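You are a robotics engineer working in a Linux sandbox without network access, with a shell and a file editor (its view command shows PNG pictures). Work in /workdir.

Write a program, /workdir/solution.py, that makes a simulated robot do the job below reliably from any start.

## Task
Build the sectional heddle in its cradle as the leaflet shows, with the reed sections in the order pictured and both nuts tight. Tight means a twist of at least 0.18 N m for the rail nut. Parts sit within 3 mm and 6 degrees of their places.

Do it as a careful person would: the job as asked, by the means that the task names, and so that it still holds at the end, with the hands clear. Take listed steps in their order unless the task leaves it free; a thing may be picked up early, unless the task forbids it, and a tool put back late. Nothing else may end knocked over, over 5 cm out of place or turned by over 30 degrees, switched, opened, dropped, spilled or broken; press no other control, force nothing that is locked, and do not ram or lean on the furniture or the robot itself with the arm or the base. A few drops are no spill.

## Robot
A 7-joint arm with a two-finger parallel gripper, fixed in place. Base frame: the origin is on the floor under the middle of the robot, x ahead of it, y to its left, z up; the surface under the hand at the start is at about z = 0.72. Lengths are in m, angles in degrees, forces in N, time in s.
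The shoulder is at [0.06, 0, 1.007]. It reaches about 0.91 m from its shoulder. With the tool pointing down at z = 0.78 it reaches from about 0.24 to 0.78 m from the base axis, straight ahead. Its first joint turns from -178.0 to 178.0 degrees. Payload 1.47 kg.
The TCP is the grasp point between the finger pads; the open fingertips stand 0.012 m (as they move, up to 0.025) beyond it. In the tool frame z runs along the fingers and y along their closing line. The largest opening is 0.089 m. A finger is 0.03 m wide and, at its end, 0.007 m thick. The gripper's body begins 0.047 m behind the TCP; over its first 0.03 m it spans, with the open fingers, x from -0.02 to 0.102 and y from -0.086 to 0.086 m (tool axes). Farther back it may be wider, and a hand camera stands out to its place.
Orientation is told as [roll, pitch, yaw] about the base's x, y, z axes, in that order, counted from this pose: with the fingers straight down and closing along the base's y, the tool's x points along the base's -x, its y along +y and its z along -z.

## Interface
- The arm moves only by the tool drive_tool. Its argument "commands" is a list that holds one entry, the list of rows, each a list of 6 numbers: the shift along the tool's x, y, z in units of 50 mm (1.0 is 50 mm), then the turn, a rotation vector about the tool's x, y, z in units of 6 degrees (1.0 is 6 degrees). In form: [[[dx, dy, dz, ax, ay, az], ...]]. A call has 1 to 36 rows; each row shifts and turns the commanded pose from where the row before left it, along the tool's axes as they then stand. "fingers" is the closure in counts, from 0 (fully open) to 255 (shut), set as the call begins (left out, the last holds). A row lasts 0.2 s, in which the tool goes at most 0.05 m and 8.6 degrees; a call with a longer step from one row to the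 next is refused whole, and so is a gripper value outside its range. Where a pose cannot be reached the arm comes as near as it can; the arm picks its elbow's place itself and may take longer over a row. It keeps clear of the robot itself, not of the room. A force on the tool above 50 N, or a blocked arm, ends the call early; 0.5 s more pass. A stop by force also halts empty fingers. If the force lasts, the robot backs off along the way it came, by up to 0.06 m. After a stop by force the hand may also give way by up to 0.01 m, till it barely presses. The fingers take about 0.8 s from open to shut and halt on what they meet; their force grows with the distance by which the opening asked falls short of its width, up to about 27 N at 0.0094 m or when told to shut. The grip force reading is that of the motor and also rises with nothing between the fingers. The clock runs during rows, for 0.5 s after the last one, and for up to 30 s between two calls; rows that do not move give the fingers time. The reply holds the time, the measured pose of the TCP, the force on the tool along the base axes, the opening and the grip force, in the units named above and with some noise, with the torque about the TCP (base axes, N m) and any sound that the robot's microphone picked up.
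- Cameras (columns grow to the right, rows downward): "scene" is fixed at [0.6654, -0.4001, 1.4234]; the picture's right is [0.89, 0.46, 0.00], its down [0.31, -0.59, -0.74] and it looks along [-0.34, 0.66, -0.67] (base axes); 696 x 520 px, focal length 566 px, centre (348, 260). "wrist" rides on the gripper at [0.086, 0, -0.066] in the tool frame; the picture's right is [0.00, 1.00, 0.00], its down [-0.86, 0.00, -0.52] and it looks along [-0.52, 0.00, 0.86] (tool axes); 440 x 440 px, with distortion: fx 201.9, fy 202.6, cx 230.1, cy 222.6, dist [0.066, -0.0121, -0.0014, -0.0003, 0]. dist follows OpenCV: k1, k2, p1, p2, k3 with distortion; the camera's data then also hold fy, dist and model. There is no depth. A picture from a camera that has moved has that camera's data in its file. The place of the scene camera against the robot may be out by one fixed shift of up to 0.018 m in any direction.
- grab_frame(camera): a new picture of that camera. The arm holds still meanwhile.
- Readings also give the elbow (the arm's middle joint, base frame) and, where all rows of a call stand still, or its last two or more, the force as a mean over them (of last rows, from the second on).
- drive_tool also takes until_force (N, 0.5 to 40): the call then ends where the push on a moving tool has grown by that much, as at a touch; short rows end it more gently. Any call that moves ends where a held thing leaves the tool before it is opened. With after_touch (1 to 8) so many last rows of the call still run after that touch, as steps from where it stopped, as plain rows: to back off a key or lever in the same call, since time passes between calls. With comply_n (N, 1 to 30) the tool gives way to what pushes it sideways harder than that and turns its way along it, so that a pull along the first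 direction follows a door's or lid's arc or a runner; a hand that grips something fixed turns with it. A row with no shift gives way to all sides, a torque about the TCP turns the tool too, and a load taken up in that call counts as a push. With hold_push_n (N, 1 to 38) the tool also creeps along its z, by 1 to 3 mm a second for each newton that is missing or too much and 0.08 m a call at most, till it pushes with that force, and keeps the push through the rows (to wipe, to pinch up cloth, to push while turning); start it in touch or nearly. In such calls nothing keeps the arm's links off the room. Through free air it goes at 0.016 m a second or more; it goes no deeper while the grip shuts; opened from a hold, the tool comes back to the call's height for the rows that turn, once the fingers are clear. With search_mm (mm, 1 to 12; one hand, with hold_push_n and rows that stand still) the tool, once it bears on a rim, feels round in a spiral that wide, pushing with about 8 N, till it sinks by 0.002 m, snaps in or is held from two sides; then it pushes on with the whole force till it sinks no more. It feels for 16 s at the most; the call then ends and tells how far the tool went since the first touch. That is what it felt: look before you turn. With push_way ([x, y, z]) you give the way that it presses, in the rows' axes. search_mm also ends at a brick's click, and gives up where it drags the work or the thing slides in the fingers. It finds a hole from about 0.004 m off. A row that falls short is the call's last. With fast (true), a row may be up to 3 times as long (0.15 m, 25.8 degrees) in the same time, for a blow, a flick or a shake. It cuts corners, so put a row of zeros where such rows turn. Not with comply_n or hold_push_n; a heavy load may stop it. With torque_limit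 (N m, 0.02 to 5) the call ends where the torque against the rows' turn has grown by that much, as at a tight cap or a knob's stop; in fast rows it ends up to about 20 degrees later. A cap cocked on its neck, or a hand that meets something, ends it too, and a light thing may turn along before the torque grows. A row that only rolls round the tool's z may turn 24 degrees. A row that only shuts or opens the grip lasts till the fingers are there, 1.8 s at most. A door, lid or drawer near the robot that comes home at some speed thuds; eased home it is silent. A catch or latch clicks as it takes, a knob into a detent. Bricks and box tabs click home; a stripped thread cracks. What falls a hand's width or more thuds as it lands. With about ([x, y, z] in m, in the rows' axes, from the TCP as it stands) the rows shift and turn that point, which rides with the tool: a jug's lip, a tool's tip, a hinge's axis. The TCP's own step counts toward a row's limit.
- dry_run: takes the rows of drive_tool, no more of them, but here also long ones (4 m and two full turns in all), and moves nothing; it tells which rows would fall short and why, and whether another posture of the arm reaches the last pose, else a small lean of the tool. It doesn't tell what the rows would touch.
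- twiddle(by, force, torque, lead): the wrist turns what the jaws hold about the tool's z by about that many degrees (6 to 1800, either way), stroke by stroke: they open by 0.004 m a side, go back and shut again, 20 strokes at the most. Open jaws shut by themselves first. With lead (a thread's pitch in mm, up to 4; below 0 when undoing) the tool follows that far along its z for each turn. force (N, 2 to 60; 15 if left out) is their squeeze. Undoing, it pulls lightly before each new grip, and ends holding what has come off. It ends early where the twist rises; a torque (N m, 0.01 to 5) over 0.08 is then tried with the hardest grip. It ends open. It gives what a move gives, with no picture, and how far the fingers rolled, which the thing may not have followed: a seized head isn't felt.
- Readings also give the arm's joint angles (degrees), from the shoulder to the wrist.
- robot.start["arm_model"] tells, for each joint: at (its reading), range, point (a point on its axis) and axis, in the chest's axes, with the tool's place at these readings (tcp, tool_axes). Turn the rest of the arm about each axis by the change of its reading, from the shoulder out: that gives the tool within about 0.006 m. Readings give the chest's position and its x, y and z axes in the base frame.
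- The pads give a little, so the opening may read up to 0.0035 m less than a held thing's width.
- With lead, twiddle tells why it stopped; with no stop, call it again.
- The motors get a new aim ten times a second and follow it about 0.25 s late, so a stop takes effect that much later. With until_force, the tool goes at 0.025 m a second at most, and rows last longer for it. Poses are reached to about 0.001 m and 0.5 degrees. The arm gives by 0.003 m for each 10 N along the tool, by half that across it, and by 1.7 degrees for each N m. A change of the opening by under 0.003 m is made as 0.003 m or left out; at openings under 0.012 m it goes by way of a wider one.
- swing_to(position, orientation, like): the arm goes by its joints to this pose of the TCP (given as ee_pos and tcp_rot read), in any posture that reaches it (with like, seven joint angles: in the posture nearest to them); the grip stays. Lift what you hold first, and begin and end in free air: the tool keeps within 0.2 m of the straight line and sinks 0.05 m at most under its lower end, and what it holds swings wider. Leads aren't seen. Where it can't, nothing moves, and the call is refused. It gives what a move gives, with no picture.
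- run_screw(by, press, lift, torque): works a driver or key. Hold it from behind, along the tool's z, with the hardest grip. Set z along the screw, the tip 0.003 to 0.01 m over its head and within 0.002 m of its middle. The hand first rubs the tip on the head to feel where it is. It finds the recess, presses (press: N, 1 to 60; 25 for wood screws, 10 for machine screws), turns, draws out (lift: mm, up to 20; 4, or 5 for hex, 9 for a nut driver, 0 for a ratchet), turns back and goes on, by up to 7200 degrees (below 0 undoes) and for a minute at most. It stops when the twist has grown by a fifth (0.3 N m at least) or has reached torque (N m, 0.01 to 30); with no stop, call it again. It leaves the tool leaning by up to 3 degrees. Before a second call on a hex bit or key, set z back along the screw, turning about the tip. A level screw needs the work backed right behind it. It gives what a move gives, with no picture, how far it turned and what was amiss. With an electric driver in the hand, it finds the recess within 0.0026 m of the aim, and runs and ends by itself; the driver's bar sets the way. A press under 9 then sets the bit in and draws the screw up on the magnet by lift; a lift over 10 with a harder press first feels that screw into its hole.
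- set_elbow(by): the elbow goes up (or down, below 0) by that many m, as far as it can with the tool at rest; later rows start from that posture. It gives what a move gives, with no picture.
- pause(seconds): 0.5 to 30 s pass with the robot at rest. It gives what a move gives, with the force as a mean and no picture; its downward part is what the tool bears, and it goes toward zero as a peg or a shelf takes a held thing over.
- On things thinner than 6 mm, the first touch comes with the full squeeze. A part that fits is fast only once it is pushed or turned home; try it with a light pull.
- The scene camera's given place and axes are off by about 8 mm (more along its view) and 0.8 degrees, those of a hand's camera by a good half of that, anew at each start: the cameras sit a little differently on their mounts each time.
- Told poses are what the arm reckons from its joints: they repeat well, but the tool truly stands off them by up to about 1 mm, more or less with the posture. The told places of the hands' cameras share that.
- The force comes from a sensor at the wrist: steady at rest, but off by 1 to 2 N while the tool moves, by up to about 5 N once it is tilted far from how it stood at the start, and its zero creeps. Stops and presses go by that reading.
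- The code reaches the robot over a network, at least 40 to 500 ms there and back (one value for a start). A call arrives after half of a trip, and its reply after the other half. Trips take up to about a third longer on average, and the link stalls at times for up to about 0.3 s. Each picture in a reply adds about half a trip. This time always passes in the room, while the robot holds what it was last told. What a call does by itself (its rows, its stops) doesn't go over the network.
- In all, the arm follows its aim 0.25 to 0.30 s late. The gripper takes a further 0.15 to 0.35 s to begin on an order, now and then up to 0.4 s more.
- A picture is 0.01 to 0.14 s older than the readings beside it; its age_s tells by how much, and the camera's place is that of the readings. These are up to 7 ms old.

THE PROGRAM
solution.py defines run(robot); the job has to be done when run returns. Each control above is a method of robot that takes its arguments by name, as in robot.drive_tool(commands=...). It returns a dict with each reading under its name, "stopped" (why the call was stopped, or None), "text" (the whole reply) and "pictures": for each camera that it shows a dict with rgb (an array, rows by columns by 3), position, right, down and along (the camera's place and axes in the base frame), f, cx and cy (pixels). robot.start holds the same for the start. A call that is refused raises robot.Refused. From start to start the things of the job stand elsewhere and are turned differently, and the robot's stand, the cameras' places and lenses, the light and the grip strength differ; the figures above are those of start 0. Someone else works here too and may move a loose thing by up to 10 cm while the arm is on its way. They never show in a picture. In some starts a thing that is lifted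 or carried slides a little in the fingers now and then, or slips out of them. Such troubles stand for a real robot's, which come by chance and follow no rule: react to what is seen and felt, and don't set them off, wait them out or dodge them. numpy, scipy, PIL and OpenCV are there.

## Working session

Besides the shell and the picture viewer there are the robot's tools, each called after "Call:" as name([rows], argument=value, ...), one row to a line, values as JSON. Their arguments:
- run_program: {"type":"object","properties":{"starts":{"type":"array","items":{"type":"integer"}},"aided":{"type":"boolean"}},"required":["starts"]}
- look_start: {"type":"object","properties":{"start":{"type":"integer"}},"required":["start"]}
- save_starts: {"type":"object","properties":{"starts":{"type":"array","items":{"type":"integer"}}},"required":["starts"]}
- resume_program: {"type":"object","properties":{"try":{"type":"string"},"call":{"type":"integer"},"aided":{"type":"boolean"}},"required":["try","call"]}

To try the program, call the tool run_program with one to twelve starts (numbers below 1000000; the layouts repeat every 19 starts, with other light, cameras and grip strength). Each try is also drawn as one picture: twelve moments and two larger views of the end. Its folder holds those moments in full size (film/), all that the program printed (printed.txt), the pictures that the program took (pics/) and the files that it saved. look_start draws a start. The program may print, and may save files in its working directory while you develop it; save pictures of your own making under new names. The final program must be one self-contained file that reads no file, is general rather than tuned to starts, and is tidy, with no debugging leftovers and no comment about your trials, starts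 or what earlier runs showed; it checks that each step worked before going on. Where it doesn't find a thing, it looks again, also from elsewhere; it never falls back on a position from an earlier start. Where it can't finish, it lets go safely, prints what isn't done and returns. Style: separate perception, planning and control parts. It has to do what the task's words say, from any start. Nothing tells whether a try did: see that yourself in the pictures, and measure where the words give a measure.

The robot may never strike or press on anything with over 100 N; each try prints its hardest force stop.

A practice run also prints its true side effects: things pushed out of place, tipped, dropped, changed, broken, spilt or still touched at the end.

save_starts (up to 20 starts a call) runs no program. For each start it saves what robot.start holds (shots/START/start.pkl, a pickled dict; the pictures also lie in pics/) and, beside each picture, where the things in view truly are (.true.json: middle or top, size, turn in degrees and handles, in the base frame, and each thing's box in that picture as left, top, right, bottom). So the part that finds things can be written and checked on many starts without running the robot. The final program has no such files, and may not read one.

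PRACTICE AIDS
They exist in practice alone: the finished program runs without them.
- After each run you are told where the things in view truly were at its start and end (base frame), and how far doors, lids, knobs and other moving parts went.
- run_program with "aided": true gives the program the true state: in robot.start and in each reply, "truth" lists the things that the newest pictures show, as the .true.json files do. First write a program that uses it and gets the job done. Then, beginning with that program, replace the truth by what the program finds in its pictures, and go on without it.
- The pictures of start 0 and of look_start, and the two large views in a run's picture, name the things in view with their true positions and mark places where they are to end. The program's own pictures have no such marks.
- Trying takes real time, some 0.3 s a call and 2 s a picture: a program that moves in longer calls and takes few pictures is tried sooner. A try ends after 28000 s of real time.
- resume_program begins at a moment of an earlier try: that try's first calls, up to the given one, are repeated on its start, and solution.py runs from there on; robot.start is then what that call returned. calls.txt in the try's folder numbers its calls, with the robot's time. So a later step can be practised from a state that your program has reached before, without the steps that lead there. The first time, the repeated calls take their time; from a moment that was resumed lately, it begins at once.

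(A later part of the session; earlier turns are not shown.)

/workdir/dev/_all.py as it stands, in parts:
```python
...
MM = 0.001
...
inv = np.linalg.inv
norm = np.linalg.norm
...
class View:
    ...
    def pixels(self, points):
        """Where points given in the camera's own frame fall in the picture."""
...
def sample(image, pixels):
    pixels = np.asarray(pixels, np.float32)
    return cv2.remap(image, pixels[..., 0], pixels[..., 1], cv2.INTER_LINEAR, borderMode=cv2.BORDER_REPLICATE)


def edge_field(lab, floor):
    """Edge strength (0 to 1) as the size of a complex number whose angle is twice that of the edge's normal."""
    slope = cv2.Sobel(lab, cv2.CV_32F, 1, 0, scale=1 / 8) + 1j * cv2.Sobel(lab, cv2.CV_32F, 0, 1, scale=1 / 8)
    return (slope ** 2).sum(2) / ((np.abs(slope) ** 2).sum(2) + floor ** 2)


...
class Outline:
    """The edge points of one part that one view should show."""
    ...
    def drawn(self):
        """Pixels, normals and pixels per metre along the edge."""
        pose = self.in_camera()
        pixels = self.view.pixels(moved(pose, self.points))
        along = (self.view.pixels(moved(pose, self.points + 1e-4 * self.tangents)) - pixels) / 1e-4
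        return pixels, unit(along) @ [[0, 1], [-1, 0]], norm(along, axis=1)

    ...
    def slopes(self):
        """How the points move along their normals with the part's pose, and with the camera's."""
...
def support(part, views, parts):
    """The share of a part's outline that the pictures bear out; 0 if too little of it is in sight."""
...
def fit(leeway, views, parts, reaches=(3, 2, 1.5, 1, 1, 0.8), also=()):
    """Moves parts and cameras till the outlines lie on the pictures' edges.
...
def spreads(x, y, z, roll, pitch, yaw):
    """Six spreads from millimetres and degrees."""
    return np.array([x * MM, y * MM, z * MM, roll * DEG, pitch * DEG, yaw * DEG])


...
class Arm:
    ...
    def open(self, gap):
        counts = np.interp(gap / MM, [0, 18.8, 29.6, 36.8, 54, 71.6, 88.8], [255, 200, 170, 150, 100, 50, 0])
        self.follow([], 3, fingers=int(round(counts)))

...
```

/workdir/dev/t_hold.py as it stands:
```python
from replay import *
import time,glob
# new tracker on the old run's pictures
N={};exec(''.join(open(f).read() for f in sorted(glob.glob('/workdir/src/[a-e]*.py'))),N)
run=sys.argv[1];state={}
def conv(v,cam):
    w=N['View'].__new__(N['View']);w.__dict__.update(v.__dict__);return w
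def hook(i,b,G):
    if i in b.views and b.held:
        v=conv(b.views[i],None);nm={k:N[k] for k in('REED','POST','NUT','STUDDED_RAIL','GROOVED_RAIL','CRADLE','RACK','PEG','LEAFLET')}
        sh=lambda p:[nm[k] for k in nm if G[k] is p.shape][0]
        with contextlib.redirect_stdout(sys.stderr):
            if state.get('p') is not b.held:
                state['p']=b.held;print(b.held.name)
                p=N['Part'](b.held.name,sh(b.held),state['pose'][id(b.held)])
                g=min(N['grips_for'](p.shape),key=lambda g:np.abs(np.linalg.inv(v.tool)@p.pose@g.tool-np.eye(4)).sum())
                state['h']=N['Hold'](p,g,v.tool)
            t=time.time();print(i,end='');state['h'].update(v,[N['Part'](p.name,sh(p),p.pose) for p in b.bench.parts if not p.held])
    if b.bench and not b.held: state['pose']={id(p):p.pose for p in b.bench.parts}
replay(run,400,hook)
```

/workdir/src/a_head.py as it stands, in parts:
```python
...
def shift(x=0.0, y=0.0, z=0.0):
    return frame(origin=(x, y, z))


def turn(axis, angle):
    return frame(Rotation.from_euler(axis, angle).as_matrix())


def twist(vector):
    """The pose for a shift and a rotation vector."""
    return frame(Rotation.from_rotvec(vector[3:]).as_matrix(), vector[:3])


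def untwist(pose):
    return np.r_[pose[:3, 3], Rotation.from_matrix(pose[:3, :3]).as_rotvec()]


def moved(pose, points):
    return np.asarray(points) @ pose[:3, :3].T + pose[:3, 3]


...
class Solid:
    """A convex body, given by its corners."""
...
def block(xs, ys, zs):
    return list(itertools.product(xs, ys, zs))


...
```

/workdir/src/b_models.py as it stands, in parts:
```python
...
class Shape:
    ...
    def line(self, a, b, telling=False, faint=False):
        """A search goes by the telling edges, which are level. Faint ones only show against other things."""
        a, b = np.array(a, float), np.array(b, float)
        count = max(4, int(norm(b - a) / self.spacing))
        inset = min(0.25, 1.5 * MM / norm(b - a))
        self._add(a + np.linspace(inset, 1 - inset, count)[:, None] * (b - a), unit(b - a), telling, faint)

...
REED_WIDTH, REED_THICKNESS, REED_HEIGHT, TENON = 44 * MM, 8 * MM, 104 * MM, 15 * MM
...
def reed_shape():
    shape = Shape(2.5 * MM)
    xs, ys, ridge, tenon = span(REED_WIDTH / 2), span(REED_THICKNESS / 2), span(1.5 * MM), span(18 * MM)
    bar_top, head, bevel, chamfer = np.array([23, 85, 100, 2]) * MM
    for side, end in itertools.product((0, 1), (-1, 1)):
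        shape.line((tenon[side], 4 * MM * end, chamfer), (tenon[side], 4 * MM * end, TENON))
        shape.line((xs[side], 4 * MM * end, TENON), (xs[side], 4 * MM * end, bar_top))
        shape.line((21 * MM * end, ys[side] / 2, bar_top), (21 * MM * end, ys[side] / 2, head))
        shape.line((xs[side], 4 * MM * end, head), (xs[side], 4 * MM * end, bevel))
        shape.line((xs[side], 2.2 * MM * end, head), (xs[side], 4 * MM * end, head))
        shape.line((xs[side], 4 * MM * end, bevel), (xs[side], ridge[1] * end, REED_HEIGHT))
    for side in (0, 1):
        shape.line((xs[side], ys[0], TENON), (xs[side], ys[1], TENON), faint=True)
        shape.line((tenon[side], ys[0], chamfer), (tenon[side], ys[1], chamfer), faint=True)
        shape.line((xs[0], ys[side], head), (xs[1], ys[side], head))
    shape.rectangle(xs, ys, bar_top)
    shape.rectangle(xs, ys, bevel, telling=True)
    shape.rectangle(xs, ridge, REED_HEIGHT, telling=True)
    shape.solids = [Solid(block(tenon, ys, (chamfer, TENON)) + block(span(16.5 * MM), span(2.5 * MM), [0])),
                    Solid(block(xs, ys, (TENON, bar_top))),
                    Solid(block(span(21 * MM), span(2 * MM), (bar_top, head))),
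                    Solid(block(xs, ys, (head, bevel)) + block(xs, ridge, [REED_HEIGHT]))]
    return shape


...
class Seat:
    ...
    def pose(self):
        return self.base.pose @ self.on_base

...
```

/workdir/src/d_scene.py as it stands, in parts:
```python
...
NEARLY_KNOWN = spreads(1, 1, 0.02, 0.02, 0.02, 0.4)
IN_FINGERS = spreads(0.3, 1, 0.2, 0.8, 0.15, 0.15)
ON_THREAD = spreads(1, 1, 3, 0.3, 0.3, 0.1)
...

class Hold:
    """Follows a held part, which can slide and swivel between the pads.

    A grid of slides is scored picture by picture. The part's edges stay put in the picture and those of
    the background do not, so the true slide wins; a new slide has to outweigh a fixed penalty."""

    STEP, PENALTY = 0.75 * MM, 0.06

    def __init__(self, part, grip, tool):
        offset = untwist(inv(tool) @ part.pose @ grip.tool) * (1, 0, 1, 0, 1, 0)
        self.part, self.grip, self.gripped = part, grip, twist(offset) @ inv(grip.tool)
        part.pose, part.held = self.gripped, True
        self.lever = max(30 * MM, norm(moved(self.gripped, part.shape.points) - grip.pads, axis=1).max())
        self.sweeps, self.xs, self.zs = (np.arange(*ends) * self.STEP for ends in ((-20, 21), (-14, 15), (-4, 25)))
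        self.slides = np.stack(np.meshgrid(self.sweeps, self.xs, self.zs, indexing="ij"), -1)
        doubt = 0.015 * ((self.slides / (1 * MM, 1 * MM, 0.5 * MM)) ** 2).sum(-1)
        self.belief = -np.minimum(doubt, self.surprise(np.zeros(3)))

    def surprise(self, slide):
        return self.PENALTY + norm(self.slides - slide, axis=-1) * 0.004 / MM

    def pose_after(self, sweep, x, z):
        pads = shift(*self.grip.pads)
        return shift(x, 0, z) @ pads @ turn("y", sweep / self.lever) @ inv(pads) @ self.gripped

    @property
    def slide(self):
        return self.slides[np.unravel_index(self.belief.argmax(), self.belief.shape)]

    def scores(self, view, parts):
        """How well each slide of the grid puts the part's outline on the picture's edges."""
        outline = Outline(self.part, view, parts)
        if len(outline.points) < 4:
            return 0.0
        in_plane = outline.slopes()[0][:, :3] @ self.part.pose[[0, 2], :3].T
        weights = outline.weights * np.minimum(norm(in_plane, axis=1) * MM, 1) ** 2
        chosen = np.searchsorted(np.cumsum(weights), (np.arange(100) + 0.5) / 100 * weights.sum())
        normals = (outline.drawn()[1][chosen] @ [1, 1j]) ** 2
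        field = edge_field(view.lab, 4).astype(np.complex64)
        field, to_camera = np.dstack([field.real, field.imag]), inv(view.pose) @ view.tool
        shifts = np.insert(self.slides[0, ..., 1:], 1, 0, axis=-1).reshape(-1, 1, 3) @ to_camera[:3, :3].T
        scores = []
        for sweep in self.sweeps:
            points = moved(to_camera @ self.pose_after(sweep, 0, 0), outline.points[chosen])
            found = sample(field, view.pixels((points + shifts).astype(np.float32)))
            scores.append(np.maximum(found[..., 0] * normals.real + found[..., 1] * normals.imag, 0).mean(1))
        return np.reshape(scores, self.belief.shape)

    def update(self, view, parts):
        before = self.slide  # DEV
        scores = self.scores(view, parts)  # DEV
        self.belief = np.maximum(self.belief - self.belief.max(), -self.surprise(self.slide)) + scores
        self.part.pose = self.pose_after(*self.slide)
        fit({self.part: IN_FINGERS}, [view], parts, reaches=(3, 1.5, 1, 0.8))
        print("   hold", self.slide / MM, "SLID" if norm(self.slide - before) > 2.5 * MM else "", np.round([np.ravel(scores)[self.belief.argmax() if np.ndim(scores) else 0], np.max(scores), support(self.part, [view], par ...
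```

View /workdir/v/v.png

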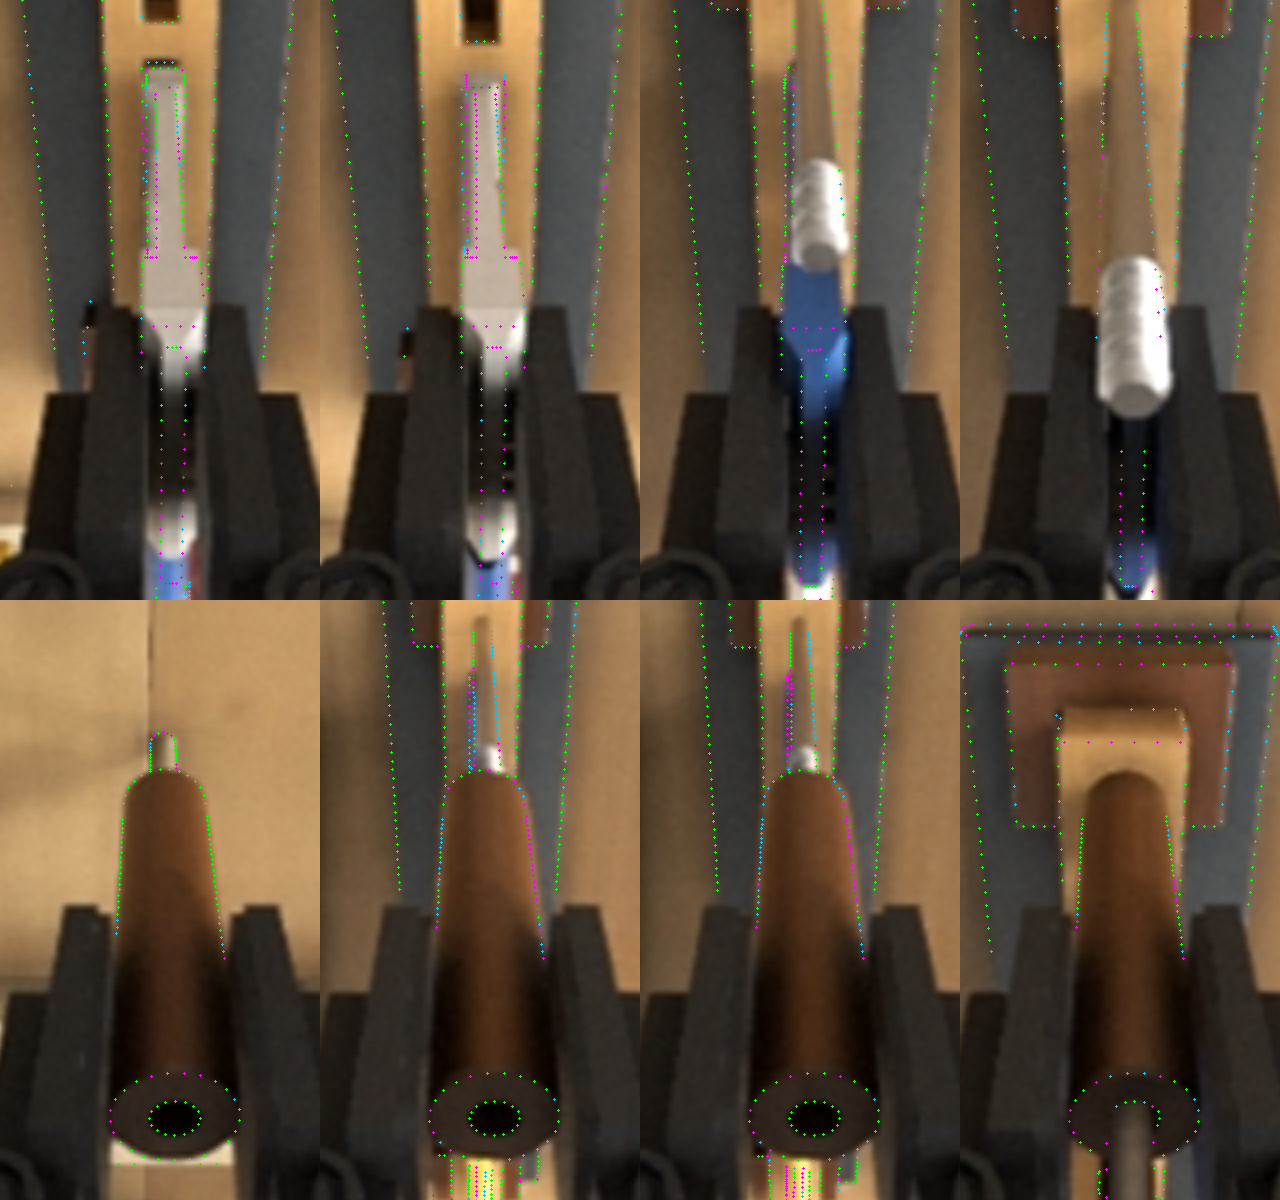

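```bash
cd /workdir; python3 - <<'EOF'
p='src/b_models.py';s=open(p).read()
old=s[s.index("    for side in (0, 1):\n        shape.line((xs[side], ys[0], TENON)"):s.index("    shape.solids = [Solid(block(tenon")]
new='''    for side in (0, 1):
        for x, y, z in (tenon, ys, chamfer), (xs, ys, TENON), (xs, ys, bar_top), (xs, ys, bevel), (xs, ridge, REED_HEIGHT):
            shape.line((x[side], y[0], z), (x[side], y[1], z), telling=z >= bevel, faint=True)
        for y, z in (ys, bar_top), (ys, head), (ys, bevel), (ridge, REED_HEIGHT):
            shape.line((xs[0], y[side], z), (xs[1], y[side], z), telling=z >= bevel)
'''
s=s.replace(old,new);open(p,'w').write(s)
p='src/d_scene.py';s=open(p).read()
s=s.replace("return self.PENALTY + norm(self.slides - slide, axis=-1) * 0.004 / MM","return self.PENALTY + norm((self.slides - slide) * (0.01, 0.015, 0.003), axis=-1) / MM")
s=s.replace("edge_field(view.lab, 4)","edge_field(view.lab, 2)")
s=s.replace("""        return np.reshape(scores, self.belief.shape)""","""        self.evidence = max(self.evidence, weights.sum())
        return np.reshape(scores, self.belief.shape) * weights.sum() / self.evidence""")
s=s.replace("""        self.belief = -np.minimum(doubt, self.surprise(np.zeros(3)))""","""        self.belief, self.evidence = -np.minimum(doubt, self.surprise(np.zeros(3))), 1.0""")
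s=s.replace("""        scores = self.scores(view, parts)  # DEV
""","""        scores = self.scores(view, parts); was = self.belief.argmax()  # DEV
""")
s=s.replace("np.round([np.ravel(scores)[self","np.round([np.ravel(scores)[was if np.ndim(scores) else 0], np.ravel(scores)[self")
open(p,'w').write(s)
EOF
time python3 dev/t_hold.py 010_start3 2>&1 | sed 's/  */ /g' | cut -c1-110 | awk 'NR<95 || NR>120' | grep -v "^[6-9][3579] "
```

```text
studded rail
34 hold [0. 0. 0.] [0.91 0.91 0.92 0.88] [ 0.2 0.27 -0.13 0.11 0.01 0.03]
36 hold [0. 0. 0.] [0.9 0.9 0.92 0.87] [ 0.2 0.31 -0.15 0.12 -0. 0.02]
40 hold [-0.75 0. 0.75] [0.9 0.92 0.92 0.87] [ 0.16 0.18 0.4 -0.1 -0.16 0.01]
42 hold [-0.75 0. 0.75] [0.92 0.92 0.92 0.88] [ 0.11 0.06 0.43 -0.01 -0.24 0.03]
blue reed
52 hold [ 0. -0.75 0. ] [0.53 0.56 0.58 0.61] [-0.04 -0.3 -0.03 0.01 -0.01 -0.05]
54 hold [ 0. -0.75 0. ] [0.58 0.58 0.59 0.62] [ 0.02 0.38 -0.04 0.37 -0.03 -0.03]
56 hold [ 0. -0.75 0. ] [0.55 0.55 0.59 0.58] [-0.04 0.25 -0.07 0.27 -0.03 -0.03]
59 hold [-0.75 -1.5 1.5 ] [0.39 0.48 0.5 0.68] [ 0.08 0.07 -0. 0.12 0.07 -0.02]
61 hold [ 0. -2.25 2.25] [0.49 0.51 0.51 0.69] [ 0. -0.02 -0. 0.07 0.04 0.01]
71 hold [ 0. -2.25 2.25] [0.49 0.49 0.49 0.69] [-0.01 -0.72 0.01 -0.41 0.04 0.01]
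81 hold [ 0. -2.25 2.25] [0.56 0.56 0.56 0.65] [ 0.04 -0.74 0.06 -0.43 0.04 -0.03]
91 hold [ 0. -2.25 2.25] [0.48 0.48 0.49 0.61] [ 0.04 -0.97 0.03 -0.57 0.05 -0.03]
101 hold [ 0. -2.25 2.25] [0.42 0.42 0.42 0.62] [ 0.05 -0.79 0.03 -0.45 0.03 -0.03]
white reed
111 hold [0. 0. 0.] [0.55 0.55 0.58 0.6 ] [-0.05 0.03 -0.04 -0.08 -0.05 -0.02]
113 hold [0. 0. 0.] [0.51 0.51 0.56 0.68] [-0.11 -0.12 -0.03 -0.18 -0.02 -0.03]
115 hold [-0.75 -0.75 0.75] [0.55 0.58 0.58 0.67] [ 0.16 0.2 -0.06 0.05 0.04 0.02]
118 hold [-0.75 -0.75 6. ] SLID [0.26 0.66 0.66 0.65] [-0.11 0.12 0.1 0.05 -0.04 0.04]
120 hold [ 0. -1.5 6.75] [0.55 0.56 0.57 0.71] [-0.19 0.29 0.14 0.12 -0.07 0.04]
122 hold [ 0. -1.5 6.75] [0.27 0.27 0.3 0.59] [ 0.01 0.57 0.01 0.3 -0.01 0.01]
124 hold [ 0. -1.5 6.75] [0.29 0.29 0.33 0.65] [ 0.01 0.78 0.01 0.45 -0. 0. ]
126 hold [ 0. -1.5 6.75] [0.36 0.36 0.37 0.64] [-0.14 0.67 0.07 0.5 -0.07 0.02]
128 hold [ 0. -1.5 6.75] [0.29 0.29 0.47 0.46] [-0.22 0.4 0.09 0.39 -0.1 0.01]
yellow reed
138 hold [-0.75 -0.75 0. ] [0.44 0.49 0.51 0.62] [-0.05 0.42 -0.03 0.37 -0.02 0. ]
140 hold [-0.75 0. -0.75] [0.58 0.6 0.6 0.64] [-0.04 0.15 -0.01 0.22 0.02 -0.02]
142 hold [-0.75 -0.75 0. ] [0.5 0.52 0.56 0.52] [-0.13 0.05 -0.07 0.12 -0.03 0.01]
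145 hold [-0.75 -0.75 0.75] [0.55 0.6 0.61 0.66] [0.09 0.13 0.04 0.14 0.06 0.04]
147 hold [-0.75 -0.75 0.75] [0.44 0.44 0.47 0.69] [0.15 0.08 0.07 0.09 0.08 0.01]
yellow reed
157 hold [0. 0. 0.] [0.49 0.49 0.52 0.7 ] [-0.01 0.57 0. 0.41 0. 0.05]
159 hold [0. 0. 0.] [0.57 0.57 0.57 0.79] [-0.04 0.18 -0.03 0.2 -0.03 0.02]
161 hold [-0.75 -0.75 1.5 ] [0.46 0.56 0.56 0.54] [ 0.12 -0.09 0.1 -0.01 0.05 0.02]
164 hold [-0.75 -0.75 1.5 ] [0.41 0.41 0.51 0.6 ] [0.06 0.01 0.06 0.1 0.03 0.02]
166 hold [-0.75 -0.75 1.5 ] [0.47 0.47 0.54 0.6 ] [ 0.07 0.28 0.08 0.26 0.04 -0. ]
168 hold [ 6.75 -7.5 11.25] SLID [0.44 0.52 0.52 0.54] [-0.06 -0.03 -0.03 -0. -0.01 0.02]
170 hold [ 6.75 -7.5 11.25] [0.22 0.22 0.23 0.61] [ 0.03 -0.44 0.03 -0.37 0.02 0.02]
white reed
180 hold [0. 0. 0.] [0.61 0.61 0.63 0.7 ] [ 0.02 0.46 -0.03 0.43 0.04 0.01]
182 hold [0. 0. 0.] [0.72 0.72 0.73 0.85] [ 0.05 1.02 -0.02 0.71 -0.01 0.03]
184 hold [-0.75 -0.75 0.75] [0.43 0.47 0.52 0.68] [-0.06 0.29 -0.01 0.28 0. 0.03]
187 hold [-0.75 -0.75 0.75] [0.54 0.54 0.54 0.83] [-0.16 0.14 -0.01 0.16 -0.01 0.03]
189 hold [-0.75 -0.75 0.75] [0.58 0.58 0.58 0.85] [-0.16 0.14 -0.06 0.14 -0.02 0.07]
191 hold [-0.75 -0.75 0.75] [0.53 0.53 0.53 0.82] [-0.14 0.13 -0.03 0.15 -0.03 0.03]
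193 hold [-0.75 -0.75 0.75] [0.59 0.59 0.59 0.83] [-0.14 0.03 -0.02 0.08 -0.02 0.05]
195 hold [-0.75 -0.75 0.75] [0.55 0.55 0.56 0.79] [-0.07 -0.11 0.03 0.01 -0.03 0.02]
blue reed
205 hold [0. 0. 0.] [0.55 0.55 0.56 0.58] [ 0.06 -0.55 0.03 -0.26 0.03 0.03]
207 hold [0. 0. 0.] [0.57 0.57 0.58 0.65] [0.01 0.23 0.02 0.2 0.03 0.03]
209 hold [ 0. -0.75 0.75] [0.51 0.55 0.56 0.67] [-0.07 -0.05 0.03 0.06 0.01 -0.01]
212 hold [ 0. -0.75 0.75] [0.4 0.4 0.47 0.72] [-0.01 -0.75 -0.03 -0.33 0.02 0. ]
214 hold [ 0. -0.75 0.75] [0.45 0.45 0.51 0.72] [-0.02 -0.26 -0.04 -0.07 0.02 0.02]
216 hold [ 0. -0.75 0.75] [0.22 0.22 0.26 0.67] [ 0.06 0.01 0.05 -0.02 0.02 -0.03]
post
226 hold [0. 0. 0.] [0.71 0.71 0.75 0.93] [-0.18 -0.58 -0.1 -0.46 -0.02 0. ]
228 hold [0. 0. 0.] [0.69 0.69 0.73 0.95] [-0.11 -0.38 -0.15 -0.27 -0.11 -0. ]
232 hold [ 0. -0.75 0.75] [0.57 0.62 0.65 0.79] [-0.12 0.48 -0.05 0.31 -0.06 0. ]
234 hold [ 0. -1.5 1.5] [0.61 0.64 0.64 0.8 ] [-0.1 0.53 0.03 0.37 -0. -0. ]
236 hold [ 0. -1.5 1.5] [0.61 0.61 0.61 0.74] [-0.11 0.58 0.03 0.38 -0. -0. ]
238 hold [ 0. -1.5 1.5] [0.64 0.64 0.64 0.8 ] [-0.12 0.52 0.03 0.35 -0.01 -0. ]
240 hold [ 0. -1.5 1.5] [0.25 0.25 0.26 0.86] [ 0.05 -0.29 0.06 -0.29 0.02 0. ]
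post
250 hold [0. 0. 0.] [0.7 0.7 0.71 0.88] [ 0.04 0.14 -0.07 0.25 -0.02 0. ]
252 hold [0. 0. 0.] [0.71 0.71 0.73 0.93] [ 0.1 0.29 -0.08 0.41 -0.04 0. ]
256 hold [ 0. -0.75 0.75] [0.71 0.72 0.73 0.94] [-0.01 0.34 0.04 0.42 0.05 -0. ]
258 hold [ 0. -0.75 0.75] [0.73 0.73 0.73 0.93] [ 0. 0.3 0.03 0.39 0.03 -0. ]
260 hold [ 0. -0.75 0.75] [0.19 0.19 0.2 0.84] [ 0.06 -0.31 0.04 -0.22 0.02 -0. ]
grooved rail
270 hold [0. 0. 0.] [0.83 0.83 0.86 0.8 ] [-0.07 0.01 -0.03 -0.02 0.05 0.08]
272 hold [0. 0. 0.] [0.84 0.84 0.86 0.81] [-0.25 -0.03 -0.07 0.03 0.08 0.06]
276 hold [0.75 0. 0. ] [0.88 0.89 0.9 0.76] [-0.2 0.21 -0.13 -0. 0.15 -0.06]
278 hold [0. 0. 0.] [0.43 0.43 0.44 0.84] [ 0. 0.04 0.01 -0.01 0.04 0.03]
nut
288 hold [-0.75 0. 0. ] [0.75 0.77 0.8 0.83] [ 0.35 -0.12 0.09 -0.04 0.03 -0. ]
290 hold [ 0.75 -0.75 0. ] [0.73 0.77 0.77 0.91] [-0.11 -0.11 -0.12 0.11 0. 0. ]
294 hold [ 0.75 -0.75 0. ] [0.74 0.74 0.76 0.89] [-0.16 -0.18 -0.14 0.07 0.01 -0. ]
real	0m37.191s
user	0m40.014s
sys	0m0.500s
```

```bash
cd /workdir; python3 - <<'EOF'
p='src/d_scene.py';s=open(p).read()
s=s[:s.index("class Hold:")]+'''class Hold:
    """Follows a held part, which can slide and swivel between the pads.

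    A grid of slides (swivel at the part's far end, tool x, tool z) is scored in each picture. Near the last
    slide the scores add up over the pictures, so that edges of the background lose out; a slide elsewhere
    is believed only if it fits much better."""

    STEP = 0.75 * MM

    def __init__(self, part, grip, tool):
        offset = untwist(inv(tool) @ part.pose @ grip.tool) * (1, 0, 1, 0, 1, 0)
        self.part, self.grip, self.gripped = part, grip, twist(offset) @ inv(grip.tool)
        part.pose, part.held = self.gripped, True
        self.lever = max(30 * MM, norm(moved(self.gripped, part.shape.points) - grip.pads, axis=1).max())
        self.slides = np.moveaxis(np.mgrid[-20:21, -14:15, -4:25], 0, -1) * self.STEP
        self.belief, self.evidence = self.around(np.zeros(3)), 1.0

    def around(self, slide):
        doubt = (((self.slides - slide) / (1 * MM, 1 * MM, 0.1 * MM)) ** 2).sum(-1)
        return np.where(doubt < 7, -0.015 * doubt, -np.inf)

    def best(self, scores):
        return self.slides[np.unravel_index(scores.argmax(), scores.shape)]

    def pose_after(self, swivel, x, z):
        pads = shift(*self.grip.pads)
        return shift(x, 0, z) @ pads @ turn("y", swivel / self.lever) @ inv(pads) @ self.gripped

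    def scores(self, view, parts):
        """How well each slide of the grid puts the part's outline on the picture's edges."""
        outline = Outline(self.part, view, parts)
        if len(outline.points) < 4:
            return np.zeros(self.belief.shape)
        in_plane = outline.slopes()[0][:, :3] @ self.part.pose[[0, 2], :3].T
        weights = outline.weights * np.minimum(norm(in_plane, axis=1) * MM, 1) ** 2
        chosen = np.searchsorted(np.cumsum(weights), (np.arange(100) + 0.5) / 100 * weights.sum())
        normals = (outline.drawn()[1][chosen] @ [1, 1j]) ** 2
        field = edge_field(view.lab, 2).astype(np.complex64)
        field, to_camera = np.dstack([field.real, field.imag]), inv(view.pose) @ view.tool
        shifts = self.slides[0, ..., 1:].reshape(-1, 1, 2) @ to_camera[:3, [0, 2]].T
        scores = []
        for swivel in self.slides[:, 0, 0, 0]:
            points = moved(to_camera @ self.pose_after(swivel, 0, 0), outline.points[chosen])
            found = sample(field, view.pixels((points + shifts).astype(np.float32)))
            scores.append(np.maximum(found[..., 0] * normals.real + found[..., 1] * normals.imag, 0).mean(1))
        self.evidence = max(self.evidence, weights.sum())
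        return np.reshape(scores, self.belief.shape) * weights.sum() / self.evidence

    def update(self, view, parts):
        scores = self.scores(view, parts)
        ways = (self.slides - self.best(self.belief)) / MM
        rivals = scores - 0.07 - norm(ways * (0.012, 0.02, 0.004), axis=-1)
        gain = rivals.max() - scores[np.isfinite(self.belief)].max()  # DEV
        if rivals.max() > scores[np.isfinite(self.belief)].max():
            self.belief = self.around(self.best(rivals))
        self.belief += scores
        self.part.pose = self.pose_after(*self.best(self.belief))
        fit({self.part: IN_FINGERS}, [view], parts, reaches=(3, 1.5, 1, 0.8))
        print("   hold", self.best(self.belief) / MM, "SLID" if gain > 0 else "", np.round([gain, scores.ravel()[self.belief.argmax()], support(self.part, [view], parts)], 2), untwist(inv(self.pose_after(*self.best(self.belief))) @ self.part.pose) / U)  # DEV
'''
s=s.replace("IN_FINGERS = spreads(0.3, 1, 0.2,","IN_FINGERS = spreads(0.3, 1, 0.05,")
open(p,'w').write(s)
EOF
time python3 dev/t_hold.py 010_start3 2>&1 | sed 's/  */ /g' | cut -c1-60 | grep -v "^[6-9][3579] " | paste - - 
```

```text
studded rail	34 hold [0. 0. 0.] [-0.07 0.91 0.88] [ 0.23 0.29 -0.03 0.14 
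36 hold [0. 0. 0.] [-0.05 0.88 0.87] [ 0.24 0.32 -0.03 0.15 	40 hold [0. 0. 0.] [-0.06 0.89 0.86] [ 0.26 0.27 -0.02 0.06 
42 hold [0. 0. 0.] [-0.06 0.9 0.89] [ 0.22 0.14 -0.01 0.12 -	blue reed
52 hold [ 0. -0.75 0. ] [-0.08 0.56 0.57] [-0.04 -0.32 -0. 0	54 hold [ 0. -0.75 0. ] [-0.07 0.58 0.59] [ 0.01 0.38 -0. 0.
56 hold [ 0. -0.75 0. ] [-0.06 0.55 0.54] [-0.02 0.25 -0. 0.	59 hold [ 0. -0.75 0. ] [-0.02 0.39 0.62] [ 0.01 0.08 -0. 0.
61 hold [-0.75 -0.75 0. ] [-0.03 0.41 0.61] [-0.03 -0.04 -0.	71 hold [-0.75 -0.75 0. ] [-0.07 0.41 0.65] [-0.03 -0.68 -0.
81 hold [2.25 0. 0. ] [-0.05 0.49 0.64] [ 0.2 -0.73 0.01 -0.	91 hold [2.25 0. 0. ] [-0.07 0.45 0.61] [ 0.07 -0.91 0. -0.4
101 hold [2.25 0. 0. ] [-0.07 0.4 0.69] [ 0.21 -0.81 0.01 -0	white reed
111 hold [0. 0. 0.] [-0.07 0.55 0.59] [-0.04 0.03 -0. -0.08 	113 hold [0. 0. 0.] [-0.08 0.51 0.67] [-0.11 -0.12 -0. -0.18
115 hold [-0.75 0. 0. ] [-0.07 0.58 0.64] [ 0.29 0.17 -0.01 	118 hold [-0.75 -0.75 6. ] SLID [0.16 0.66 0.67] [-0.16 0.11
120 hold [-0.75 -0.75 6. ] [-0.07 0.55 0.7 ] [-0.16 0.34 0.0	122 hold [-0.75 -0.75 6. ] [-0.07 0.25 0.62] [-0.1 0.71 0. 0
124 hold [-0.75 -0.75 6. ] [-0.06 0.27 0.67] [-0.11 0.84 0. 	126 hold [ 0. -0.75 6. ] [-0.1 0.51 0.64] [-0.26 0.65 0.01 0
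128 hold [ 0. -0.75 6. ] [-0.08 0.29 0.46] [-0.34 0.41 0.01 	yellow reed
138 hold [-0.75 -0.75 0. ] [-0.09 0.49 0.61] [-0.05 0.41 -0.	140 hold [-0.75 -0.75 0. ] [-0.06 0.58 0.67] [-0.11 0.15 -0.
142 hold [-0.75 -0.75 0. ] [-0.07 0.52 0.52] [-0.11 0.05 -0.	145 hold [-0.75 0. 0. ] [-0.05 0.58 0.64] [-0.05 0.14 -0. 0.
147 hold [-0.75 0. 0. ] [-0.08 0.41 0.63] [ 0.08 0.03 -0. 0.	yellow reed
157 hold [0. 0. 0.] [-0.08 0.49 0.7 ] [-0.01 0.58 0. 0.42 0.	159 hold [0. 0. 0.] [-0.07 0.57 0.79] [-0.05 0.18 -0. 0.2 -0
161 hold [0. 0. 0.] [-0.03 0.46 0.58] [-0.16 -0.09 -0.01 0.0	164 hold [-0.75 0. 0. ] [-0.07 0.39 0.6 ] [-0.15 -0.02 -0. 0
166 hold [-0.75 0. 0. ] [-0.04 0.43 0.58] [-0.14 0.27 -0. 0.	168 hold [-0.75 0. 0. ] [-0.05 0.43 0.61] [-0.15 0.01 -0. 0.
170 hold [-0.75 0. 0. ] [-0.06 0.39 0.63] [-0.02 -0.09 -0. 0	white reed
180 hold [0. 0. 0.] [-0.07 0.61 0.7 ] [ 0.01 0.46 -0. 0.43 0	182 hold [0. 0. 0.] [-0.07 0.72 0.85] [ 0.04 1.02 0. 0.71 -0
184 hold [0. 0. 0.] [-0.04 0.43 0.68] [-0.01 0.3 -0. 0.31 0.	187 hold [-0.75 0. 0. ] [-0.07 0.52 0.82] [ 0.02 0.16 -0. 0.
189 hold [-0.75 0. 0. ] [-0.05 0.55 0.82] [-0.11 0.16 -0. 0.	191 hold [-0.75 0. 0. ] [-0.05 0.49 0.81] [-0.11 0.15 -0. 0.
193 hold [-0.75 0. 0. ] [-0.06 0.55 0.82] [-0.1 0.06 -0. 0.1	195 hold [-0.75 0. 0. ] [-0.06 0.5 0.8 ] [-0.06 -0.12 -0. 0.
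blue reed	205 hold [0. 0. 0.] [-0.07 0.55 0.57] [ 0.07 -0.55 0. -0.26 
207 hold [0. 0. 0.] [-0.07 0.57 0.65] [0.02 0.23 0. 0.2 0.03	209 hold [0. 0. 0.] [-0.06 0.51 0.67] [ 0.06 -0.05 -0. 0.06 
212 hold [0. 0. 0.] [-0.07 0.39 0.72] [-0.14 -0.74 -0.01 -0.	214 hold [0. 0. 0.] [-0.08 0.44 0.71] [-0.18 -0.13 -0.01 -0.
216 hold [0. 0. 0.] [-0.07 0.22 0.68] [-0.03 -0. -0. 0. -0.0	post
226 hold [0. 0. 0.] [-0.07 0.71 0.93] [-0.24 -0.59 -0.01 -0.	228 hold [0. 0. 0.] [-0.08 0.69 0.95] [-0.21 -0.39 -0.01 -0.
232 hold [-0.75 0. 0. ] [-0.07 0.62 0.82] [-0.18 0.53 -0.01 	234 hold [-0.75 0. 0. ] [-0.07 0.61 0.82] [-0.24 0.51 -0. 0.
236 hold [-0.75 0. 0. ] [-0.07 0.59 0.77] [-0.21 0.55 -0. 0.	238 hold [-0.75 0. 0. ] [-0.07 0.62 0.81] [-0.23 0.49 -0. 0.
240 hold [-0.75 0. 0. ] [-0.08 0.28 0.83] [-0.01 -0.32 0. -0	post
250 hold [0. 0. 0.] [-0.07 0.7 0.88] [-0. 0.14 -0.01 0.24 -0	252 hold [0. 0. 0.] [-0.08 0.71 0.93] [ 0.06 0.29 -0.01 0.41
256 hold [0. 0. 0.] [-0.08 0.71 0.93] [ 0.03 0.32 -0. 0.4 -0	258 hold [-0.75 0. 0. ] [-0.08 0.71 0.97] [-0.11 0.32 0. 0.4
260 hold [-0.75 0. 0. ] [-0.07 0.19 0.94] [-0.03 -0.28 -0. -	grooved rail
270 hold [0. 0. 0.] [-0.07 0.83 0.81] [-0.07 0. -0. -0.05 0.	272 hold [0. 0. 0.] [-0.08 0.85 0.81] [-0.25 -0.03 -0.01 0.0
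276 hold [0. 0. 0.] [-0.08 0.88 0.74] [-0.19 0.15 -0.01 -0.0	278 hold [0. 0. 0.] [-0.07 0.43 0.84] [ 0. 0.03 0. -0.01 0.0
nut	288 hold [-0.75 0. 0. ] [-0.08 0.77 0.83] [ 0.43 -0.1 0.01 -
290 hold [ 0.75 -0.75 0. ] [-0.09 0.77 0.91] [-0.2 -0.13 -0.	294 hold [ 0.75 -0.75 0. ] [-0.07 0.74 0.89] [-0.24 -0.17 -0
296 hold [ 0.75 -0.75 0. ] [-0.07 0.74 0.86] [-0.23 -0.19 -0	298 hold [ 0.75 -0.75 0. ] [-0.08 0.68 0.92] [ 0.28 -0.17 0.
300 hold [ 1.5 -0.75 5.25] SLID [0.15 0.74 0.86] [ 0.05 -0.8	302 hold [ 1.5 -0.75 5.25] [-0.08 0.65 0.8 ] [-0. -0.12 0. -
304 hold [ 0.75 -0.75 5.25] [-0.07 0.61 0.9 ] [-0.29 -0.23 -	nut
314 hold [0.75 0. 0. ] [-0.08 0.78 0.92] [ 0.05 -0.14 -0. -0	316 hold [0.75 0. 0. ] [-0.08 0.77 0.89] [ 0.14 -0.16 -0. 0.
320 hold [0.75 0. 0. ] [-0.08 0.75 0.88] [ 0.13 -0.02 -0. 0.	322 hold [0.75 0. 0. ] [-0.07 0.74 0.85] [ 0.25 -0.19 0.01 -
324 hold [ 0.75 -0.75 4.5 ] SLID [0.16 0.79 0.89] [-0.38 -0.	326 hold [ 0.75 -0.75 4.5 ] [-0.07 0.59 0.87] [-0.08 -1.06 -
328 hold [ 1.5 -0.75 4.5 ] [-0.08 0.5 0.74] [-0.29 0.01 -0.0	
real	0m38.166s
user	0m40.889s
sys	0m0.478s
```

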